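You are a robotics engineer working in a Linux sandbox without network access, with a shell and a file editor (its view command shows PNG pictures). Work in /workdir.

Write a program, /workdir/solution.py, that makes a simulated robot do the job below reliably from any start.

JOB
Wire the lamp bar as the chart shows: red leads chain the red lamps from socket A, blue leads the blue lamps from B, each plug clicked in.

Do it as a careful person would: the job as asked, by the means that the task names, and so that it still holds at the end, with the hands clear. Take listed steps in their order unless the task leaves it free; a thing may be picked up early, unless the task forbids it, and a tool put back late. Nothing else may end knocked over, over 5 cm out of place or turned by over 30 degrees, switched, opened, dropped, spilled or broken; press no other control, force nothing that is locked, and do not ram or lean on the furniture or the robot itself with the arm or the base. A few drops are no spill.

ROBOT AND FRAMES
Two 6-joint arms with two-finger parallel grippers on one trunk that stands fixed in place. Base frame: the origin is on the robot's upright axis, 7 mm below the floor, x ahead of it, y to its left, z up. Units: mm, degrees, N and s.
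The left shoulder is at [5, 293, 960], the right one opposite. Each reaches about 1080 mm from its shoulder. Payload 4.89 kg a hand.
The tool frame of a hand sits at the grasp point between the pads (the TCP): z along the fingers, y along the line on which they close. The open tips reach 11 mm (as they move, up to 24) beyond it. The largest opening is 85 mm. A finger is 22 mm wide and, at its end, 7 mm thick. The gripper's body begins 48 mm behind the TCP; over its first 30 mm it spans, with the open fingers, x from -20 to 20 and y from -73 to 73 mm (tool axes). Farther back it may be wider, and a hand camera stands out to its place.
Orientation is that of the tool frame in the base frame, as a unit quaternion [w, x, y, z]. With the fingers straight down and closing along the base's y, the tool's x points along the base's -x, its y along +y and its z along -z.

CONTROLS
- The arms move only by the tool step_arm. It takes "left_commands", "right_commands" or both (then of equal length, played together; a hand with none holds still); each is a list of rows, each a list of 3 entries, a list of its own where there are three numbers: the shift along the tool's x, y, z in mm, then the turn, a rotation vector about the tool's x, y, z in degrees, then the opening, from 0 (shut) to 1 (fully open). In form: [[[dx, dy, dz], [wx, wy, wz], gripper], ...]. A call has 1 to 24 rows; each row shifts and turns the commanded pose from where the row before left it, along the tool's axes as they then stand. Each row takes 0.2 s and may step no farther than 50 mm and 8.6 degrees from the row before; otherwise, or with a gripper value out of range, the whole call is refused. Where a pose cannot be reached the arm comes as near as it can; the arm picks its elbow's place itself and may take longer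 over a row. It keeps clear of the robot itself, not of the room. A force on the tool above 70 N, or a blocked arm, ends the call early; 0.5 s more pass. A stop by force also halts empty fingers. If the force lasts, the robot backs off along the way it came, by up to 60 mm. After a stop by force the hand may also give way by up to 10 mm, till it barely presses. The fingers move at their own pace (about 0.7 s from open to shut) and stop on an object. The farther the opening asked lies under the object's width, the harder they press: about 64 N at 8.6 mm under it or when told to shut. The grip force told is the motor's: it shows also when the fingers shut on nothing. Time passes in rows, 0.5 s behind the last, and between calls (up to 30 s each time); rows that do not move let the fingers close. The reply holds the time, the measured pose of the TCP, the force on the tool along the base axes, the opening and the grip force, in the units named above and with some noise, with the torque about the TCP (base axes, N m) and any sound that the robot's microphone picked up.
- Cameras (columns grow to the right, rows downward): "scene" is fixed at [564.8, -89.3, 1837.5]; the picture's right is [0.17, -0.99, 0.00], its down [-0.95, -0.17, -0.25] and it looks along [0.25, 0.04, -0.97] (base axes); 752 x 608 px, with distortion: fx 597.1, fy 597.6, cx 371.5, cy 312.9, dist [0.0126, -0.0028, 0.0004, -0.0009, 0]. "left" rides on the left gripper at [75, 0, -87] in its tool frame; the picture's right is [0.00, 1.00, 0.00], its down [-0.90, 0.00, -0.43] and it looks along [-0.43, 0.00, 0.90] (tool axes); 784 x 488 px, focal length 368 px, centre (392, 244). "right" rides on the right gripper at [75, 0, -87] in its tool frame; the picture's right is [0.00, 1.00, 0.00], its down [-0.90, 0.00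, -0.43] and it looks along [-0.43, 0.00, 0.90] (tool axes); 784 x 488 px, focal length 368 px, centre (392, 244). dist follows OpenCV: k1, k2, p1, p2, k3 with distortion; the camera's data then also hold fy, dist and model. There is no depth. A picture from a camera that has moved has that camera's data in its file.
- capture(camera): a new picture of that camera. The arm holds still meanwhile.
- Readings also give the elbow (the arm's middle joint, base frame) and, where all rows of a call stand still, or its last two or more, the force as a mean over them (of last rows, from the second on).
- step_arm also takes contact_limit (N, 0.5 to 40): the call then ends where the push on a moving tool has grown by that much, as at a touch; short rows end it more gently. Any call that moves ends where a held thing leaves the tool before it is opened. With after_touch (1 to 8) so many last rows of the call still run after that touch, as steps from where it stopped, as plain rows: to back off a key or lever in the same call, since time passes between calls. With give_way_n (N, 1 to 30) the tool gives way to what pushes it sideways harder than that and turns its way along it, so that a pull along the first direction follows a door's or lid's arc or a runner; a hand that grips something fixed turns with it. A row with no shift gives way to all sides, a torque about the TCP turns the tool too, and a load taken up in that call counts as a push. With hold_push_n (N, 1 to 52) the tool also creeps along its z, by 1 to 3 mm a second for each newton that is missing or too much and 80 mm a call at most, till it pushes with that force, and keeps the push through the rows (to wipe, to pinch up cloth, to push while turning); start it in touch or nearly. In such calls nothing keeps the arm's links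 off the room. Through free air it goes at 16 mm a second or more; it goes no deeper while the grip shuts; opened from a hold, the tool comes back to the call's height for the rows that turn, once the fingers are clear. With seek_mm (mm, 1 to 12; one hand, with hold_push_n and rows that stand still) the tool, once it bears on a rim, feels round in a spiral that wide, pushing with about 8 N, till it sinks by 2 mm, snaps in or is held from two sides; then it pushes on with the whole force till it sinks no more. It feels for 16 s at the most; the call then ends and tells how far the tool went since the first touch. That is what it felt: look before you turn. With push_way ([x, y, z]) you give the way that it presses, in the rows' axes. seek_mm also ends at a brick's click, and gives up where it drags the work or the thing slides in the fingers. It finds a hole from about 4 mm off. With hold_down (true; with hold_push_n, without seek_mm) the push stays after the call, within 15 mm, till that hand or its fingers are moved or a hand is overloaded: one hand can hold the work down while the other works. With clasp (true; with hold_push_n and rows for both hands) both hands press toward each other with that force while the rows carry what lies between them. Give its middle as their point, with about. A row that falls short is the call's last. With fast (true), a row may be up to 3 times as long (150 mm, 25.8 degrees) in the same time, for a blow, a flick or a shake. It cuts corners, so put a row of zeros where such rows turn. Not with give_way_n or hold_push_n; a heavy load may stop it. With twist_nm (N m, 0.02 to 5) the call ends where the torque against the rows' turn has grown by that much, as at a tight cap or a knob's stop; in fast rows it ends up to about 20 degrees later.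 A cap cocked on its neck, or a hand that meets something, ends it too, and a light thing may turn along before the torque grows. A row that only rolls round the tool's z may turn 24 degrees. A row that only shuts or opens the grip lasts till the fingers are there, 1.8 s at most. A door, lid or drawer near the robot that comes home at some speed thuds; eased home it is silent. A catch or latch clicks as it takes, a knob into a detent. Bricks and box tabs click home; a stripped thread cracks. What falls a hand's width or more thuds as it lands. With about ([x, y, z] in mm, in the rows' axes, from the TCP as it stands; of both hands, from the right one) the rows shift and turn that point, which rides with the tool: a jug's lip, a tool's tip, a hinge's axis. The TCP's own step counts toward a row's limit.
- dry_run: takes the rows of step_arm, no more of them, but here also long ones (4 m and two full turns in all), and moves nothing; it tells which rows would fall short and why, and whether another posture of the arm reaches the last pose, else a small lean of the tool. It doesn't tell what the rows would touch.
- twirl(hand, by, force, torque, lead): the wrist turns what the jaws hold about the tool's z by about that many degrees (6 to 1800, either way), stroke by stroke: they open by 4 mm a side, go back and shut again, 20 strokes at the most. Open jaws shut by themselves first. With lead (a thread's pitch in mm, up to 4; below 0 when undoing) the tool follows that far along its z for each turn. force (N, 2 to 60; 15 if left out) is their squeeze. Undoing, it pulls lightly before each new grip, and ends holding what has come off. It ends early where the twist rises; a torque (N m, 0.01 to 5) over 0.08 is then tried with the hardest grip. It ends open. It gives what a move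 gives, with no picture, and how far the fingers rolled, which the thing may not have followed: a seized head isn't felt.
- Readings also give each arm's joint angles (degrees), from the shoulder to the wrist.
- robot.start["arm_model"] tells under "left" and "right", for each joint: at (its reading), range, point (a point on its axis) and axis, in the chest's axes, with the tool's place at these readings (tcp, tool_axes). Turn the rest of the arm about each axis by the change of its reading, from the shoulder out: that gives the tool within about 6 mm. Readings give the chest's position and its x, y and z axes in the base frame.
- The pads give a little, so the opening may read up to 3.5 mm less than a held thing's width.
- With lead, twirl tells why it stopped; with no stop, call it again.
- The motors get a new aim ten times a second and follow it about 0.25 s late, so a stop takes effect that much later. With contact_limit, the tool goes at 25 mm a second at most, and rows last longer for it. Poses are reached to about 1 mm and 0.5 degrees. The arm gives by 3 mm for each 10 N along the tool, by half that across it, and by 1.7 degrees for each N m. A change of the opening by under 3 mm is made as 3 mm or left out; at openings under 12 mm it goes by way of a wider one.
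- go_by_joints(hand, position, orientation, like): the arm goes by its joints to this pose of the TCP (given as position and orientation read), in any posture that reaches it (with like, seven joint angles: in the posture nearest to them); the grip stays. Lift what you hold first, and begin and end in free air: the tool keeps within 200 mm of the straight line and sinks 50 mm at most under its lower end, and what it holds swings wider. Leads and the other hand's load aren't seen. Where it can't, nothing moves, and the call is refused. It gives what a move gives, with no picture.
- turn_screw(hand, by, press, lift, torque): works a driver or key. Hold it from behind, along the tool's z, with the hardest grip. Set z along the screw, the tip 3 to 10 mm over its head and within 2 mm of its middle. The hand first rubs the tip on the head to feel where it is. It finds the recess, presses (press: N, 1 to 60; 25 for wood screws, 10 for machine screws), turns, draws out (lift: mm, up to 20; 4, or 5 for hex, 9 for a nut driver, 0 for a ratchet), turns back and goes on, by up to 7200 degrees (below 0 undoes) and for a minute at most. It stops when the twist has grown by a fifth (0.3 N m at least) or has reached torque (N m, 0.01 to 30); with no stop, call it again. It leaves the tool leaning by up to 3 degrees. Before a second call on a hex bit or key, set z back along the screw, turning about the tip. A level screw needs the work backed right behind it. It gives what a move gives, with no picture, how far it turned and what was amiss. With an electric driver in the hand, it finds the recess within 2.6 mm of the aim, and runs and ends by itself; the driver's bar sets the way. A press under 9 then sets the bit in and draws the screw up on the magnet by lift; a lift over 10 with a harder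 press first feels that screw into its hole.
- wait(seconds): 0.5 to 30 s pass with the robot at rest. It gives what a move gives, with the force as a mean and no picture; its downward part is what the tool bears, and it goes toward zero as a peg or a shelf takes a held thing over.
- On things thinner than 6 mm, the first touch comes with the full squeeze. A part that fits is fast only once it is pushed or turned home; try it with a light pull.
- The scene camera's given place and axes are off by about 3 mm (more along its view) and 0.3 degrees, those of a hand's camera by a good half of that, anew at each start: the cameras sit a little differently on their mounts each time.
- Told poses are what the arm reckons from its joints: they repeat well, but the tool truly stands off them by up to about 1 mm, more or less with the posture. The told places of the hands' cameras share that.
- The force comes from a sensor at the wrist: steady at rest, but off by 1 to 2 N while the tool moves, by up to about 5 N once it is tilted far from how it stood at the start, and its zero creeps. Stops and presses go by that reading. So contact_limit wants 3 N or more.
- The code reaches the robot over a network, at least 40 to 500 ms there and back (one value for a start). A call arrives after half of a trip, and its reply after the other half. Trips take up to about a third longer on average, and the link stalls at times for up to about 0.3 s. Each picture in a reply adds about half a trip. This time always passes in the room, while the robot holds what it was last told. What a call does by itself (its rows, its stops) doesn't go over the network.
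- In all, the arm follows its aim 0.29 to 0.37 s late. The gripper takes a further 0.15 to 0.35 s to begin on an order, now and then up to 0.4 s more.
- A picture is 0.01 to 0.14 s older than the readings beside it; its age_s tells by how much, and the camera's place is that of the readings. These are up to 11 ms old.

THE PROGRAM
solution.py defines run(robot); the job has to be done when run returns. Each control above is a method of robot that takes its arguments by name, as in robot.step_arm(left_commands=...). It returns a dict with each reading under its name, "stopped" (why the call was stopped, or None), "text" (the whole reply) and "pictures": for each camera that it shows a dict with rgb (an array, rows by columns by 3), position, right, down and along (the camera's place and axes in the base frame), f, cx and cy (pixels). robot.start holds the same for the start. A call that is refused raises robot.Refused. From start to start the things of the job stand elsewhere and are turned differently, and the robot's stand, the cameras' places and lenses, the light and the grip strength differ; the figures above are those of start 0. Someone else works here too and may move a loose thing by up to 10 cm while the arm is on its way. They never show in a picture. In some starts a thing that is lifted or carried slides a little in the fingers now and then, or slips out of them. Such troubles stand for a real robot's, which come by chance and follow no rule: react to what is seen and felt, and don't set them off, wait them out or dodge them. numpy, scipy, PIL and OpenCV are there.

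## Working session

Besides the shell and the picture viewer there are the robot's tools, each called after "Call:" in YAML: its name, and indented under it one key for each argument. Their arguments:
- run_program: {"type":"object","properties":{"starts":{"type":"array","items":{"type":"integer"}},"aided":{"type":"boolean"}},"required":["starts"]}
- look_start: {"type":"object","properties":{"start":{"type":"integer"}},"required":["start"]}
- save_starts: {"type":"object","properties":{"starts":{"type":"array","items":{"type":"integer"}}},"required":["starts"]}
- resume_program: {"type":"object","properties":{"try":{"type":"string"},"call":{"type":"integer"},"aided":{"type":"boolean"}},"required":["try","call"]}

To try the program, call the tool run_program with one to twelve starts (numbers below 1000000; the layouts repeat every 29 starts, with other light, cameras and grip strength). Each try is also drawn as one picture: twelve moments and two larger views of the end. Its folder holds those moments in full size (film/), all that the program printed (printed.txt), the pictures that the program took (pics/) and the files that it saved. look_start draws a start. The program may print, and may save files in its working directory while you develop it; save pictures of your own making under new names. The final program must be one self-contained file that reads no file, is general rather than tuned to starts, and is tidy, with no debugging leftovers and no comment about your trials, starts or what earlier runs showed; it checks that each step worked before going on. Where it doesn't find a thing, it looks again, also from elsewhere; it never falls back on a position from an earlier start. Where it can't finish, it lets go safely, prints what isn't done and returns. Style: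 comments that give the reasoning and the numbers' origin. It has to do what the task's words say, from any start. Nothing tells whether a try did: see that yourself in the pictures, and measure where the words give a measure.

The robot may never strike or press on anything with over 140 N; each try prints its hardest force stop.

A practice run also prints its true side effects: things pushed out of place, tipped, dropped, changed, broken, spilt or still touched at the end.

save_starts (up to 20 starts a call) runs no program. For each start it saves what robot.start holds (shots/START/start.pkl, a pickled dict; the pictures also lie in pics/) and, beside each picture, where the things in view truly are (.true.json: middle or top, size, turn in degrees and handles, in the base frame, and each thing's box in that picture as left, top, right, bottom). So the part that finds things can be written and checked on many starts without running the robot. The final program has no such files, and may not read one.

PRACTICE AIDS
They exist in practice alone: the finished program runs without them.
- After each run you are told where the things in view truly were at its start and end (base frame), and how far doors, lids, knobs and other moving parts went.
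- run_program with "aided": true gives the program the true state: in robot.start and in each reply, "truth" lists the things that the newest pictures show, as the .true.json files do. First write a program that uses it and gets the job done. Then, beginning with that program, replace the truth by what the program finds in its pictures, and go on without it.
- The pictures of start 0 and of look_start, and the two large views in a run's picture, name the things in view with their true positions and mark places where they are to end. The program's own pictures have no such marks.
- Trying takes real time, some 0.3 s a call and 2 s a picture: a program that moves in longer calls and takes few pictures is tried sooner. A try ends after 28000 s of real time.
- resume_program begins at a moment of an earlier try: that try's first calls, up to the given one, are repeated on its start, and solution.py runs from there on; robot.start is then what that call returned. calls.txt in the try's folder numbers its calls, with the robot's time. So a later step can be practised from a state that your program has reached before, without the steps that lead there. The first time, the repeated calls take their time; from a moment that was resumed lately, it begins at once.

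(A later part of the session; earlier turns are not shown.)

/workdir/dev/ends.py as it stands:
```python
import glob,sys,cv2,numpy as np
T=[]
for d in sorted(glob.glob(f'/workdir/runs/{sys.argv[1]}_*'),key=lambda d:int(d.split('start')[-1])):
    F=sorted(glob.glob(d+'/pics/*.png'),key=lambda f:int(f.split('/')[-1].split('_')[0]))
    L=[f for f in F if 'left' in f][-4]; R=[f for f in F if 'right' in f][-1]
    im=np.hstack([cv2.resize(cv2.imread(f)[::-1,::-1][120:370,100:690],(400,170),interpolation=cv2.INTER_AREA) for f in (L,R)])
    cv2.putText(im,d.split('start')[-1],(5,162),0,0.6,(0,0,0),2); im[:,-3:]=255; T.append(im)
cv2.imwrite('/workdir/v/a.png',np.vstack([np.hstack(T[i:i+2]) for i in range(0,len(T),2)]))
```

View /workdir/v/a.png

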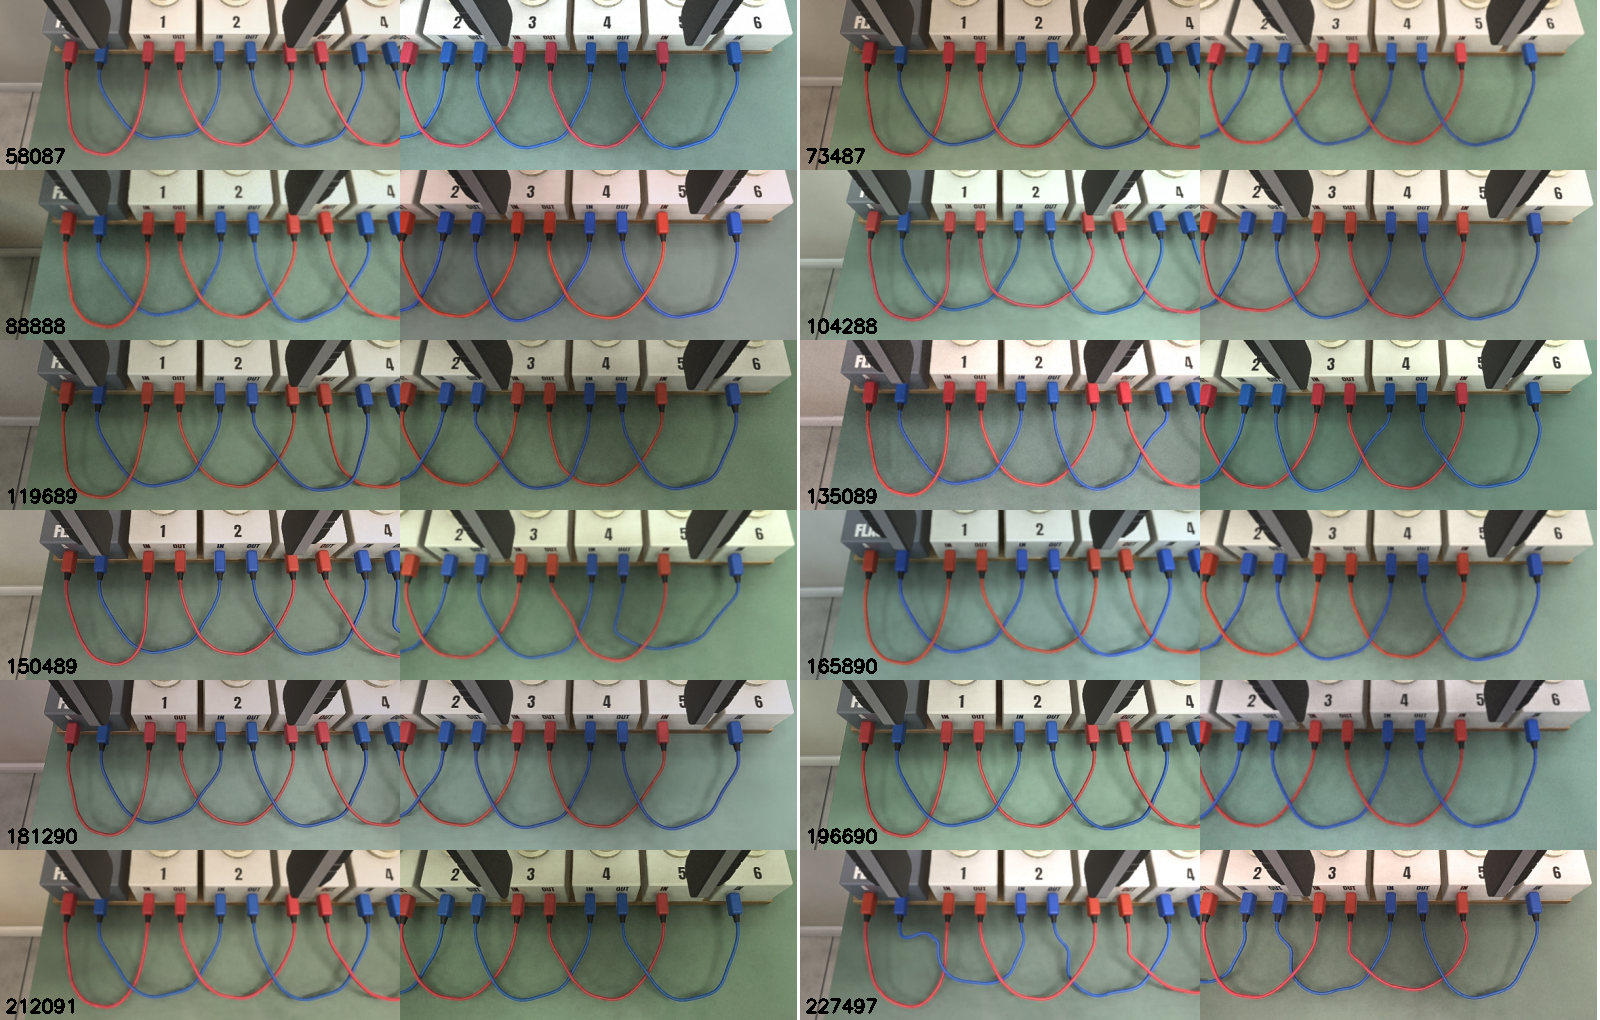

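View /workdir/v/b.png

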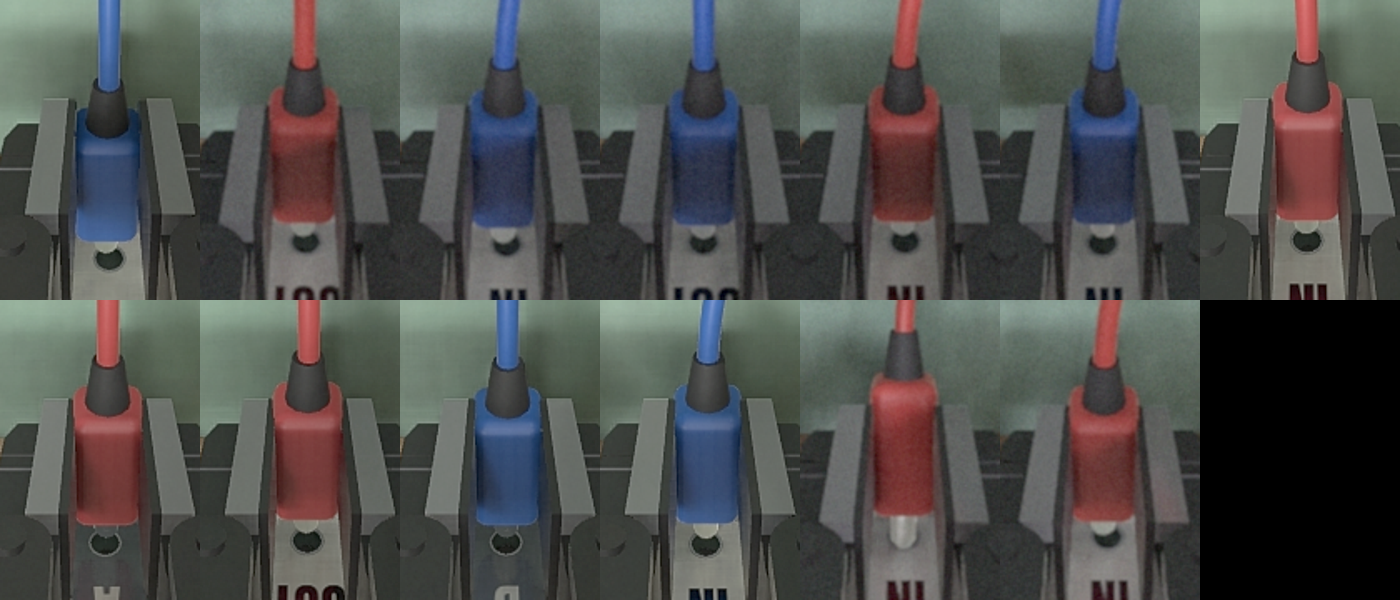

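Call:
run_program:
  starts: [319102,363502,407902,452302,496702,541104,585483,629885,674288,718704,763105,807500]

```text
start 319102: the program ran to its end; ended at 842 s after 389 calls; force stops 0; side effects: none; picture: runs/041_start319102/film.png
truly, at the start (base frame, mm): red plug lead middle [575.0, 285.0, 751.0]; red barrel plug middle [634.0, 385.0, 755.0], turned -64.0 degrees; red barrel plug middle [665.0, 237.0, 755.0], turned -62.0 degrees; red plug lead middle [638.0, 133.0, 752.0]; red barrel plug middle [714.0, 151.0, 755.0], turned -103.0 degrees; red barrel plug middle [728.0, 79.0, 755.0], turned -109.0 degrees; red plug lead middle [611.0, -170.0, 751.0]; red barrel plug middle [677.0, -105.0, 755.0], turned -44.0 degrees; red barrel plug middle [702.0, -169.0, 755.0], turned -72.0 degrees; blue plug lead middle [674.0, 321.0, 752.0]; blue barrel plug middle [740.0, 364.0, 755.0], turned -96.0 degrees; blue barrel plug middle [773.0, 318.0, 755.0], turned -73.0 degrees; blue plug lead middle [675.0, 1.0, 751.0]; blue barrel plug middle [760.0, 39.0, 755.0], turned -87.0 degrees; blue barrel plug middle [763.0, -27.0, 755.0], turned -87.0 degrees; blue plug lead middle [639.0, -285.0, 752.0]
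truly, at the end (base frame, mm): red plug lead middle [704.0, 339.0, 771.0]; red barrel plug middle [786.0, 391.0, 784.0], turned -88.0 degrees; red barrel plug middle [790.0, 286.0, 784.0], turned -88.0 degrees; red plug lead middle [715.0, 170.0, 773.0]; red barrel plug middle [791.0, 244.0, 784.0], turned -87.0 degrees; red barrel plug middle [797.0, 97.0, 784.0], turned -88.0 degrees; red plug lead middle [722.0, -21.0, 773.0]; red barrel plug middle [798.0, 54.0, 784.0], turned -87.0 degrees; red barrel plug middle [804.0, -93.0, 784.0], turned -88.0 degrees; blue plug lead middle [713.0, 266.0, 771.0]; blue barrel plug middle [787.0, 349.0, 784.0], turned -87.0 degrees; blue barrel plug middle [793.0, 192.0, 784.0], turned -88.0 degrees; blue plug lead middle [718.0, 72.0, 773.0]; blue barrel plug middle [795.0, 149.0, 784.0], turned -87.0 degrees; blue barrel plug middle [800.0, 2.0, 784.0], turned -88.0 degrees; blue plug lead middle [725.0, -118.0, 775.0]
All six leads are wired and clicked in.

start 363502: the program ran to its end; ended at 651 s after 383 calls; force stops 0; side effects: none; picture: runs/041_start363502/film.png
truly, at the start (base frame, mm): red plug lead middle [709.0, 233.0, 752.0]; red barrel plug middle [774.0, 286.0, 756.0], turned -71.0 degrees; red barrel plug middle [804.0, 233.0, 756.0], turned -96.0 degrees; red plug lead middle [697.0, 70.0, 752.0]; red barrel plug middle [791.0, 108.0, 756.0], turned -87.0 degrees; red barrel plug middle [774.0, 36.0, 756.0], turned -82.0 degrees; red plug lead middle [657.0, -97.0, 752.0]; red barrel plug middle [762.0, -108.0, 756.0], turned -116.0 degrees; red barrel plug middle [702.0, -166.0, 756.0], turned -110.0 degrees; blue plug lead middle [705.0, 152.0, 752.0]; blue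 barrel plug middle [762.0, 220.0, 756.0], turned -67.0 degrees; blue barrel plug middle [792.0, 180.0, 756.0], turned -46.0 degrees; blue plug lead middle [698.0, -42.0, 752.0]; blue barrel plug middle [780.0, -41.0, 756.0], turned -87.0 degrees; blue barrel plug middle [779.0, -93.0, 756.0], turned -113.0 degrees; blue plug lead middle [670.0, -282.0, 752.0]
truly, at the end (base frame, mm): red plug lead middle [785.0, 248.0, 771.0]; red barrel plug middle [874.0, 295.0, 785.0], turned -96.0 degrees; red barrel plug middle [863.0, 191.0, 785.0], turned -96.0 degrees; red plug lead middle [772.0, 84.0, 771.0]; red barrel plug middle [858.0, 149.0, 785.0], turned -96.0 degrees; red barrel plug middle [842.0, 2.0, 785.0], turned -97.0 degrees; red plug lead middle [750.0, -105.0, 775.0]; red barrel plug middle [837.0, -40.0, 785.0], turned -96.0 degrees; red barrel plug middle [821.0, -187.0, 785.0], turned -97.0 degrees; blue plug lead middle [783.0, 183.0, 775.0]; blue barrel plug middle [870.0, 253.0, 785.0], turned -96.0 degrees; blue barrel plug middle [852.0, 97.0, 785.0], turned -97.0 degrees; blue plug lead middle [760.0, -9.0, 773.0]; blue barrel plug middle [847.0, 55.0, 785.0], turned -96.0 degrees; blue barrel plug middle [831.0, -92.0, 785.0], turned -97.0 degrees; blue plug lead middle [738.0, -199.0, 776.0]
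All six leads are wired and clicked in.

start 407902: the program ran to its end; ended at 679 s after 400 calls; force stops 0; side effects: none; picture: runs/041_start407902/film.png
truly, at the start (base frame, mm): red plug lead middle [697.0, 254.0, 736.0]; red barrel plug middle [744.0, 342.0, 740.0], turned -51.0 degrees; red barrel plug middle [801.0, 244.0, 740.0], turned -76.0 degrees; red plug lead middle [704.0, 57.0, 736.0]; red barrel plug middle [776.0, 90.0, 740.0], turned -102.0 degrees; red barrel plug middle [801.0, 48.0, 740.0], turned -78.0 degrees; red plug lead middle [686.0, -106.0, 736.0]; red barrel plug middle [781.0, -74.0, 740.0], turned -94.0 degrees; red barrel plug middle [760.0, -166.0, 740.0], turned -97.0 degrees; blue plug lead middle [708.0, 162.0, 736.0]; blue barrel plug middle [789.0, 190.0, 740.0], turned -94.0 degrees; blue barrel plug middle [795.0, 158.0, 740.0], turned -70.0 degrees; blue plug lead middle [742.0, -58.0, 738.0]; blue barrel plug middle [824.0, -22.0, 740.0], turned -86.0 degrees; blue barrel plug middle [827.0, -77.0, 740.0], turned -61.0 degrees; blue plug lead middle [734.0, -256.0, 736.0]
truly, at the end (base frame, mm): red plug lead middle [761.0, 246.0, 753.0]; red barrel plug middle [841.0, 305.0, 768.0], turned -87.0 degrees; red barrel plug middle [846.0, 200.0, 769.0], turned -88.0 degrees; red plug lead middle [771.0, 79.0, 758.0]; red barrel plug middle [846.0, 158.0, 769.0], turned -87.0 degrees; red barrel plug middle [854.0, 10.0, 769.0], turned -88.0 degrees; red plug lead middle [780.0, -108.0, 755.0]; red barrel plug middle [855.0, -32.0, 769.0], turned -87.0 degrees; red barrel plug middle [861.0, -180.0, 769.0], turned -88.0 degrees; blue plug lead middle [768.0, 181.0, 757.0]; blue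 barrel plug middle [843.0, 262.0, 769.0], turned -87.0 degrees; blue barrel plug middle [850.0, 105.0, 769.0], turned -88.0 degrees; blue plug lead middle [775.0, -8.0, 760.0]; blue barrel plug middle [851.0, 63.0, 769.0], turned -87.0 degrees; blue barrel plug middle [857.0, -85.0, 769.0], turned -88.0 degrees; blue plug lead middle [782.0, -204.0, 758.0]
All six leads are wired and clicked in.

start 452302: the program ran to its end; ended at 689 s after 348 calls; force stops 0; side effects: none; picture: runs/041_start452302/film.png
truly, at the start (base frame, mm): red plug lead middle [703.0, 210.0, 738.0]; red barrel plug middle [786.0, 244.0, 741.0], turned -68.0 degrees; red barrel plug middle [788.0, 168.0, 741.0], turned -102.0 degrees; red plug lead middle [694.0, 18.0, 737.0]; red barrel plug middle [791.0, 33.0, 741.0], turned -120.0 degrees; red barrel plug middle [758.0, -24.0, 741.0], turned -120.0 degrees; red plug lead middle [690.0, -253.0, 738.0]; red barrel plug middle [775.0, -199.0, 741.0], turned -61.0 degrees; red barrel plug middle [768.0, -264.0, 741.0], turned -59.0 degrees; blue plug lead middle [608.0, 90.0, 737.0]; blue barrel plug middle [696.0, 110.0, 741.0], turned -110.0 degrees; blue barrel plug middle [685.0, 20.0, 741.0], turned -114.0 degrees; blue plug lead middle [699.0, -167.0, 737.0]; blue barrel plug middle [685.0, -76.0, 741.0], turned -13.0 degrees; blue barrel plug middle [779.0, -105.0, 741.0], turned -57.0 degrees; blue plug lead middle [716.0, -403.0, 737.0]
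truly, at the end (base frame, mm): red plug lead middle [754.0, 209.0, 756.0]; red barrel plug middle [839.0, 254.0, 770.0], turned -92.0 degrees; red barrel plug middle [834.0, 149.0, 770.0], turned -93.0 degrees; red plug lead middle [754.0, 24.0, 755.0]; red barrel plug middle [832.0, 107.0, 770.0], turned -92.0 degrees; red barrel plug middle [826.0, -41.0, 770.0], turned -92.0 degrees; red plug lead middle [743.0, -151.0, 757.0]; red barrel plug middle [824.0, -83.0, 770.0], turned -92.0 degrees; red barrel plug middle [818.0, -230.0, 770.0], turned -92.0 degrees; blue plug lead middle [755.0, 136.0, 760.0]; blue barrel plug middle [837.0, 212.0, 770.0], turned -92.0 degrees; blue barrel plug middle [830.0, 55.0, 770.0], turned -93.0 degrees; blue plug lead middle [746.0, -60.0, 755.0]; blue barrel plug middle [828.0, 12.0, 770.0], turned -92.0 degrees; blue barrel plug middle [822.0, -135.0, 770.0], turned -93.0 degrees; blue plug lead middle [737.0, -248.0, 760.0]
All six leads are wired and clicked in.

start 496702: the program ran to its end; ended at 591 s after 360 calls; force stops 0; side effects: none; picture: runs/041_start496702/film.png
truly, at the start (base frame, mm): red plug lead middle [652.0, 239.0, 753.0]; red barrel plug middle [743.0, 243.0, 757.0], turned -108.0 degrees; red barrel plug middle [728.0, 199.0, 757.0], turned -95.0 degrees; red plug lead middle [692.0, 7.0, 753.0]; red barrel plug middle [773.0, -26.0, 757.0], turned -134.0 degrees; red barrel plug middle [751.0, -58.0, 757.0], turned -111.0 degrees; red plug lead middle [655.0, -308.0, 753.0]; red barrel plug middle [721.0, -241.0, 757.0], turned -59.0 degrees; red barrel plug middle [753.0, -330.0, 757.0], turned -87.0 degrees; blue plug lead middle [722.0, 82.0, 753.0];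 blue barrel plug middle [812.0, 87.0, 757.0], turned -110.0 degrees; blue barrel plug middle [798.0, 23.0, 757.0], turned -110.0 degrees; blue plug lead middle [705.0, -86.0, 753.0]; blue barrel plug middle [801.0, -88.0, 757.0], turned -107.0 degrees; blue barrel plug middle [761.0, -162.0, 757.0], turned -138.0 degrees; blue plug lead middle [646.0, -344.0, 756.0]
truly, at the end (base frame, mm): red plug lead middle [764.0, 174.0, 774.0]; red barrel plug middle [854.0, 217.0, 786.0], turned -97.0 degrees; red barrel plug middle [841.0, 113.0, 786.0], turned -97.0 degrees; red plug lead middle [749.0, 7.0, 773.0]; red barrel plug middle [836.0, 71.0, 786.0], turned -97.0 degrees; red barrel plug middle [818.0, -76.0, 786.0], turned -97.0 degrees; red plug lead middle [725.0, -181.0, 774.0]; red barrel plug middle [813.0, -118.0, 786.0], turned -96.0 degrees; red barrel plug middle [795.0, -264.0, 786.0], turned -97.0 degrees; blue plug lead middle [762.0, 105.0, 772.0]; blue barrel plug middle [849.0, 175.0, 786.0], turned -96.0 degrees; blue barrel plug middle [830.0, 18.0, 786.0], turned -97.0 degrees; blue plug lead middle [736.0, -88.0, 774.0]; blue barrel plug middle [824.0, -23.0, 786.0], turned -97.0 degrees; blue barrel plug middle [807.0, -170.0, 786.0], turned -98.0 degrees; blue plug lead middle [713.0, -276.0, 776.0]
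All six leads are wired and clicked in.

start 541104: the program ran to its end; ended at 625 s after 363 calls; force stops 0; side effects: none; picture: runs/041_start541104/film.png
truly, at the start (base frame, mm): red plug lead middle [742.0, 293.0, 736.0]; red barrel plug middle [843.0, 282.0, 740.0], turned -120.0 degrees; red barrel plug middle [792.0, 220.0, 740.0], turned -117.0 degrees; red plug lead middle [723.0, 55.0, 736.0]; red barrel plug middle [792.0, 28.0, 740.0], turned -104.0 degrees; red barrel plug middle [778.0, -12.0, 740.0], turned -93.0 degrees; red plug lead middle [725.0, -217.0, 736.0]; red barrel plug middle [819.0, -195.0, 740.0], turned -94.0 degrees; red barrel plug middle [796.0, -288.0, 740.0], turned -117.0 degrees; blue plug lead middle [680.0, 149.0, 736.0]; blue barrel plug middle [774.0, 138.0, 740.0], turned -113.0 degrees; blue barrel plug middle [749.0, 106.0, 740.0], turned -97.0 degrees; blue plug lead middle [692.0, -135.0, 736.0]; blue barrel plug middle [689.0, -46.0, 740.0], turned -26.0 degrees; blue barrel plug middle [770.0, -70.0, 740.0], turned -21.0 degrees; blue plug lead middle [627.0, -243.0, 735.0]
truly, at the end (base frame, mm): red plug lead middle [797.0, 226.0, 754.0]; red barrel plug middle [883.0, 276.0, 769.0], turned -93.0 degrees; red barrel plug middle [877.0, 171.0, 768.0], turned -93.0 degrees; red plug lead middle [801.0, 78.0, 759.0]; red barrel plug middle [875.0, 129.0, 769.0], turned -92.0 degrees; red barrel plug middle [866.0, -18.0, 769.0], turned -94.0 degrees; red plug lead middle [780.0, -129.0, 758.0]; red barrel plug middle [864.0, -61.0, 769.0], turned -92.0 degrees; red barrel plug middle [856.0, -208.0, 769.0], turned -94.0 degrees; blue plug lead middle [798.0, 159.0, 757.0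]; blue barrel plug middle [880.0, 234.0, 769.0], turned -92.0 degrees; blue barrel plug middle [871.0, 77.0, 769.0], turned -94.0 degrees; blue plug lead middle [786.0, -31.0, 758.0]; blue barrel plug middle [869.0, 34.0, 769.0], turned -93.0 degrees; blue barrel plug middle [861.0, -113.0, 769.0], turned -94.0 degrees; blue plug lead middle [775.0, -222.0, 759.0]
All six leads are wired and clicked in.

start 585483: the program ran to its end; ended at 752 s after 409 calls; force stops 0; side effects: none; picture: runs/041_start585483/film.png
truly, at the start (base frame, mm): red plug lead middle [646.0, 293.0, 750.0]; red barrel plug middle [739.0, 286.0, 754.0], turned -102.0 degrees; red barrel plug middle [719.0, 262.0, 754.0], turned -89.0 degrees; red plug lead middle [722.0, 116.0, 750.0]; red barrel plug middle [795.0, 178.0, 754.0], turned -95.0 degrees; red barrel plug middle [789.0, 112.0, 754.0], turned -96.0 degrees; red plug lead middle [710.0, -198.0, 751.0]; red barrel plug middle [776.0, -134.0, 754.0], turned -67.0 degrees; red barrel plug middle [802.0, -191.0, 754.0], turned -65.0 degrees; blue plug lead middle [637.0, 195.0, 750.0]; blue barrel plug middle [738.0, 212.0, 754.0], turned -83.0 degrees; blue barrel plug middle [704.0, 179.0, 754.0], turned -77.0 degrees; blue plug lead middle [697.0, 18.0, 750.0]; blue barrel plug middle [775.0, -32.0, 754.0], turned -145.0 degrees; blue barrel plug middle [721.0, -71.0, 754.0], turned -144.0 degrees; blue plug lead middle [675.0, -254.0, 750.0]
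truly, at the end (base frame, mm): red plug lead middle [759.0, 260.0, 771.0]; red barrel plug middle [843.0, 310.0, 783.0], turned -91.0 degrees; red barrel plug middle [842.0, 205.0, 783.0], turned -90.0 degrees; red plug lead middle [772.0, 74.0, 770.0]; red barrel plug middle [841.0, 163.0, 783.0], turned -90.0 degrees; red barrel plug middle [840.0, 15.0, 783.0], turned -91.0 degrees; red plug lead middle [759.0, -101.0, 772.0]; red barrel plug middle [839.0, -27.0, 783.0], turned -90.0 degrees; red barrel plug middle [838.0, -175.0, 783.0], turned -91.0 degrees; blue plug lead middle [764.0, 188.0, 771.0]; blue barrel plug middle [843.0, 268.0, 783.0], turned -90.0 degrees; blue barrel plug middle [841.0, 110.0, 783.0], turned -91.0 degrees; blue plug lead middle [760.0, -6.0, 770.0]; blue barrel plug middle [840.0, 68.0, 783.0], turned -90.0 degrees; blue barrel plug middle [839.0, -80.0, 783.0], turned -91.0 degrees; blue plug lead middle [770.0, -184.0, 763.0]
All six leads are wired and clicked in.

start 629885: the program ran to its end; ended at 766 s after 442 calls; force stops 0; side effects: none; picture: runs/041_start629885/film.png
truly, at the start (base frame, mm): red plug lead middle [616.0, 171.0, 737.0]; red barrel plug middle [657.0, 245.0, 740.0], turned -51.0 degrees; red barrel plug middle [697.0, 217.0, 740.0], turned -51.0 degrees; red plug lead middle [697.0, -2.0, 737.0]; red barrel plug middle [779.0, 29.0, 740.0], turned -80.0 degrees; red barrel plug middle [784.0, 4.0, 740.0], turned -69.0 degrees; red plug lead middle [677.0, -238.0, 737.0]; red barrel plug middle [747.0, -228.0, 740.0], turned -131.0 degrees; red barrel plug middle [768.0, -266.0, 740.0], turned -81.0 degrees; blue plug lead middle [683.0, 112.0, 737.0]; blue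 barrel plug middle [765.0, 155.0, 740.0], turned -83.0 degrees; blue barrel plug middle [773.0, 89.0, 740.0], turned -83.0 degrees; blue plug lead middle [637.0, -113.0, 737.0]; blue barrel plug middle [726.0, -75.0, 740.0], turned -86.0 degrees; blue barrel plug middle [721.0, -146.0, 740.0], turned -87.0 degrees; blue plug lead middle [630.0, -358.0, 737.0]
truly, at the end (base frame, mm): red plug lead middle [738.0, 189.0, 755.0]; red barrel plug middle [821.0, 238.0, 769.0], turned -91.0 degrees; red barrel plug middle [819.0, 133.0, 770.0], turned -91.0 degrees; red plug lead middle [737.0, 19.0, 758.0]; red barrel plug middle [818.0, 91.0, 769.0], turned -90.0 degrees; red barrel plug middle [815.0, -56.0, 769.0], turned -92.0 degrees; red plug lead middle [734.0, -173.0, 759.0]; red barrel plug middle [814.0, -99.0, 769.0], turned -91.0 degrees; red barrel plug middle [811.0, -246.0, 769.0], turned -92.0 degrees; blue plug lead middle [741.0, 118.0, 757.0]; blue barrel plug middle [820.0, 196.0, 769.0], turned -91.0 degrees; blue barrel plug middle [817.0, 38.0, 769.0], turned -92.0 degrees; blue plug lead middle [735.0, -76.0, 758.0]; blue barrel plug middle [816.0, -4.0, 769.0], turned -91.0 degrees; blue barrel plug middle [813.0, -152.0, 770.0], turned -91.0 degrees; blue plug lead middle [731.0, -266.0, 760.0]
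All six leads are wired and clicked in.

start 674288: the program ran to its end; ended at 696 s after 386 calls; force stops 0; side effects: none; picture: runs/041_start674288/film.png
truly, at the start (base frame, mm): red plug lead middle [721.0, 275.0, 737.0]; red barrel plug middle [776.0, 194.0, 745.0], turned -173.0 degrees; red barrel plug middle [694.0, 186.0, 745.0], turned -170.0 degrees; red plug lead middle [667.0, -69.0, 741.0]; red barrel plug middle [750.0, -37.0, 745.0], turned -93.0 degrees; red barrel plug middle [757.0, -104.0, 745.0], turned -93.0 degrees; red plug lead middle [680.0, -281.0, 741.0]; red barrel plug middle [765.0, -245.0, 745.0], turned -87.0 degrees; red barrel plug middle [768.0, -311.0, 745.0], turned -87.0 degrees; blue plug lead middle [742.0, 46.0, 741.0]; blue barrel plug middle [812.0, 95.0, 745.0], turned -67.0 degrees; blue barrel plug middle [837.0, 43.0, 745.0], turned -97.0 degrees; blue plug lead middle [682.0, -150.0, 741.0]; blue barrel plug middle [779.0, -155.0, 745.0], turned -105.0 degrees; blue barrel plug middle [741.0, -221.0, 745.0], turned -118.0 degrees; blue plug lead middle [626.0, -320.0, 743.0]
truly, at the end (base frame, mm): red plug lead middle [787.0, 138.0, 762.0]; red barrel plug middle [875.0, 186.0, 774.0], turned -95.0 degrees; red barrel plug middle [867.0, 81.0, 774.0], turned -95.0 degrees; red plug lead middle [778.0, -28.0, 762.0]; red barrel plug middle [863.0, 39.0, 774.0], turned -95.0 degrees; red barrel plug middle [850.0, -108.0, 774.0], turned -95.0 degrees; red plug lead middle [762.0, -217.0, 764.0]; red barrel plug middle [847.0, -150.0, 774.0], turned -95.0 degrees; red barrel plug middle [834.0, -298.0, 774.0], turned -95.0 degrees; blue plug lead middle [788.0, 71.0, 760.0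]; blue barrel plug middle [872.0, 144.0, 774.0], turned -95.0 degrees; blue barrel plug middle [858.0, -13.0, 774.0], turned -95.0 degrees; blue plug lead middle [769.0, -122.0, 763.0]; blue barrel plug middle [855.0, -56.0, 774.0], turned -94.0 degrees; blue barrel plug middle [842.0, -203.0, 774.0], turned -95.0 degrees; blue plug lead middle [752.0, -312.0, 765.0]
All six leads are wired and clicked in.

start 718704: the program ran to its end; ended at 739 s after 398 calls; force stops 0; side effects: none; picture: runs/041_start718704/film.png
truly, at the start (base frame, mm): red plug lead middle [636.0, 180.0, 745.0]; red barrel plug middle [717.0, 213.0, 750.0], turned -92.0 degrees; red barrel plug middle [720.0, 188.0, 750.0], turned -60.0 degrees; red plug lead middle [721.0, -15.0, 751.0]; red barrel plug middle [819.0, -8.0, 751.0], turned -89.0 degrees; red barrel plug middle [762.0, 21.0, 750.0], turned -27.0 degrees; red plug lead middle [755.0, -186.0, 748.0]; red barrel plug middle [849.0, -202.0, 750.0], turned -118.0 degrees; red barrel plug middle [807.0, -262.0, 750.0], turned -124.0 degrees; blue plug lead middle [761.0, 129.0, 746.0]; blue barrel plug middle [849.0, 168.0, 750.0], turned -106.0 degrees; blue barrel plug middle [841.0, 104.0, 750.0], turned -78.0 degrees; blue plug lead middle [758.0, -106.0, 746.0]; blue barrel plug middle [856.0, -69.0, 750.0], turned -83.0 degrees; blue barrel plug middle [831.0, -155.0, 750.0], turned -89.0 degrees; blue plug lead middle [686.0, -382.0, 746.0]
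truly, at the end (base frame, mm): red plug lead middle [794.0, 177.0, 768.0]; red barrel plug middle [877.0, 231.0, 779.0], turned -89.0 degrees; red barrel plug middle [880.0, 126.0, 779.0], turned -89.0 degrees; red plug lead middle [803.0, 9.0, 768.0]; red barrel plug middle [881.0, 84.0, 779.0], turned -89.0 degrees; red barrel plug middle [884.0, -64.0, 779.0], turned -89.0 degrees; red plug lead middle [807.0, -182.0, 769.0]; red barrel plug middle [885.0, -106.0, 779.0], turned -88.0 degrees; red barrel plug middle [888.0, -253.0, 779.0], turned -89.0 degrees; blue plug lead middle [803.0, 103.0, 766.0]; blue barrel plug middle [878.0, 189.0, 779.0], turned -88.0 degrees; blue barrel plug middle [882.0, 32.0, 779.0], turned -89.0 degrees; blue plug lead middle [804.0, -86.0, 768.0]; blue barrel plug middle [883.0, -11.0, 779.0], turned -88.0 degrees; blue barrel plug middle [886.0, -159.0, 779.0], turned -89.0 degrees; blue plug lead middle [809.0, -278.0, 769.0]
All six leads are wired and clicked in.

start 763105: the program ran to its end; ended at 685 s after 387 calls; force stops 0; side effects: none; picture: runs/041_start763105/film.png
truly, at the start (base frame, mm): red plug lead middle [561.0, 289.0, 734.0]; red barrel plug middle [656.0, 302.0, 746.0], turned -75.0 degrees; red barrel plug middle [626.0, 233.0, 746.0], turned -110.0 degrees; red plug lead middle [714.0, 36.0, 742.0]; red barrel plug middle [753.0, 114.0, 746.0], turned -57.0 degrees; red barrel plug middle [798.0, 77.0, 746.0], turned -32.0 degrees; red plug lead middle [559.0, -180.0, 742.0]; red barrel plug middle [653.0, -156.0, 746.0], turned -92.0 degrees; red barrel plug middle [636.0, -199.0, 746.0], turned -89.0 degrees; blue plug lead middle [688.0, 205.0, 748.0];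 blue barrel plug middle [778.0, 184.0, 748.0], turned -102.0 degrees; blue barrel plug middle [758.0, 210.0, 746.0], turned -71.0 degrees; blue plug lead middle [695.0, -58.0, 743.0]; blue barrel plug middle [768.0, -109.0, 746.0], turned -144.0 degrees; blue barrel plug middle [742.0, -131.0, 746.0], turned -122.0 degrees; blue plug lead middle [627.0, -292.0, 742.0]
truly, at the end (base frame, mm): red plug lead middle [753.0, 252.0, 760.0]; red barrel plug middle [840.0, 288.0, 775.0], turned -96.0 degrees; red barrel plug middle [828.0, 184.0, 775.0], turned -96.0 degrees; red plug lead middle [740.0, 79.0, 758.0]; red barrel plug middle [824.0, 142.0, 775.0], turned -96.0 degrees; red barrel plug middle [809.0, -5.0, 775.0], turned -96.0 degrees; red plug lead middle [718.0, -112.0, 762.0]; red barrel plug middle [804.0, -47.0, 775.0], turned -96.0 degrees; red barrel plug middle [788.0, -194.0, 775.0], turned -97.0 degrees; blue plug lead middle [750.0, 177.0, 761.0]; blue barrel plug middle [835.0, 246.0, 775.0], turned -95.0 degrees; blue barrel plug middle [819.0, 90.0, 775.0], turned -97.0 degrees; blue plug lead middle [727.0, -21.0, 762.0]; blue barrel plug middle [814.0, 48.0, 775.0], turned -96.0 degrees; blue barrel plug middle [798.0, -99.0, 775.0], turned -96.0 degrees; blue plug lead middle [707.0, -206.0, 764.0]
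All six leads are wired and clicked in.

start 807500: the program ran to its end; ended at 573 s after 353 calls; force stops 0; side effects: none; picture: runs/041_start807500/film.png
truly, at the start (base frame, mm): red plug lead middle [773.0, 300.0, 745.0]; red barrel plug middle [863.0, 266.0, 749.0], turned -140.0 degrees; red barrel plug middle [808.0, 216.0, 749.0], turned -127.0 degrees; red plug lead middle [783.0, 66.0, 745.0]; red barrel plug middle [853.0, 111.0, 749.0], turned -80.0 degrees; red barrel plug middle [872.0, 84.0, 749.0], turned -61.0 degrees; red plug lead middle [705.0, -132.0, 745.0]; red barrel plug middle [804.0, -153.0, 749.0], turned -133.0 degrees; red barrel plug middle [742.0, -213.0, 749.0], turned -116.0 degrees; blue plug lead middle [726.0, 141.0, 745.0]; blue barrel plug middle [807.0, 188.0, 749.0], turned -75.0 degrees; blue barrel plug middle [809.0, 150.0, 749.0], turned -63.0 degrees; blue plug lead middle [727.0, -6.0, 745.0]; blue barrel plug middle [814.0, -38.0, 749.0], turned -133.0 degrees; blue barrel plug middle [778.0, -69.0, 749.0], turned -98.0 degrees; blue plug lead middle [712.0, -310.0, 745.0]
truly, at the end (base frame, mm): red plug lead middle [808.0, 237.0, 764.0]; red barrel plug middle [894.0, 286.0, 778.0], turned -93.0 degrees; red barrel plug middle [888.0, 181.0, 778.0], turned -93.0 degrees; red plug lead middle [803.0, 69.0, 764.0]; red barrel plug middle [886.0, 139.0, 778.0], turned -93.0 degrees; red barrel plug middle [877.0, -8.0, 778.0], turned -94.0 degrees; red plug lead middle [792.0, -120.0, 767.0]; red barrel plug middle [875.0, -51.0, 778.0], turned -93.0 degrees; red barrel plug middle [867.0, -198.0, 778.0], turned -93.0 degrees; blue plug lead middle [809.0, 169.0, 768.0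]; blue barrel plug middle [892.0, 244.0, 778.0], turned -93.0 degrees; blue barrel plug middle [883.0, 86.0, 778.0], turned -93.0 degrees; blue plug lead middle [797.0, -23.0, 766.0]; blue barrel plug middle [880.0, 44.0, 778.0], turned -93.0 degrees; blue barrel plug middle [872.0, -104.0, 778.0], turned -93.0 degrees; blue plug lead middle [785.0, -217.0, 768.0]
All six leads are wired and clicked in.
```

```bash
cd /workdir/dev && python3 ends.py 041; cd /workdir; md5sum solution.py /tmp/final_b.py runs/041_start807500/solution.py; grep -n "^import\|^from" solution.py; grep -n -i "DBG\|open(\|truth\|pickle\|trial\|earlier run\|start [0-9]" solution.py; sed -n 1,22p solution.py
```

```text
4431b611368fd06250aa2d38d7a21ea3  solution.py
4431b611368fd06250aa2d38d7a21ea3  /tmp/final_b.py
4431b611368fd06250aa2d38d7a21ea3  runs/041_start807500/solution.py
9:import functools
10:import itertools
11:from collections import Counter
12:from dataclasses import dataclass, field
14:import cv2
15:import numpy as np
16:from scipy import ndimage
17:from scipy.optimize import least_squares
18:from scipy.spatial import cKDTree
19:from scipy.spatial.transform import Rotation
700:                   key=lambda trial: np.sum(misses(values + trial) ** 2))
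"""Wire the lamp bar: six leads, twelve barrel plugs, each pushed in till it clicks.

The bar is found by its bulbs, then exactly by its socket holes. From there on all
places are in the bar's frame: origin on the bench below socket A, x into the boxes,
y to the left, z up (mm, degrees). The work is a loop: survey the bench with both
hand cameras, rebuild every lead in 3D, make the one best move, and survey again.
So a lead that was moved, dragged along or dropped is simply found where it now is.
"""
import functools
import itertools
from collections import Counter
from dataclasses import dataclass, field

import cv2
import numpy as np
from scipy import ndimage
from scipy.optimize import least_squares
from scipy.spatial import cKDTree
from scipy.spatial.transform import Rotation

HANDS = ("left", "right")
COLOURS = ("red", "blue")
```

View /workdir/v/a.png

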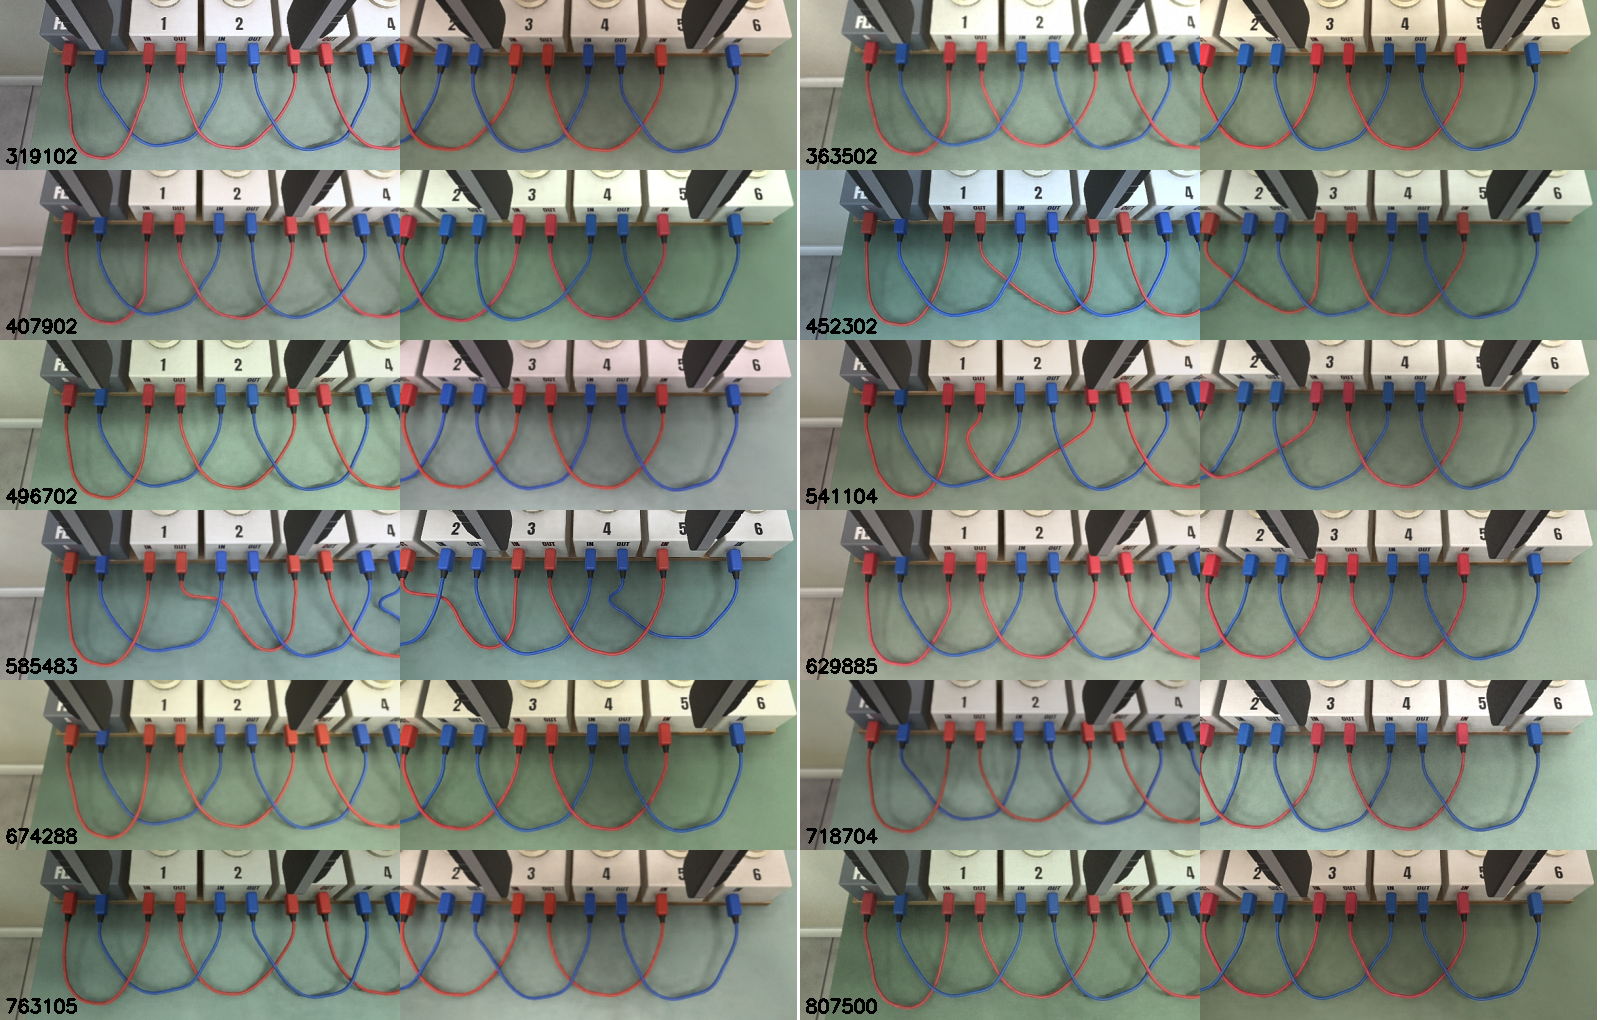

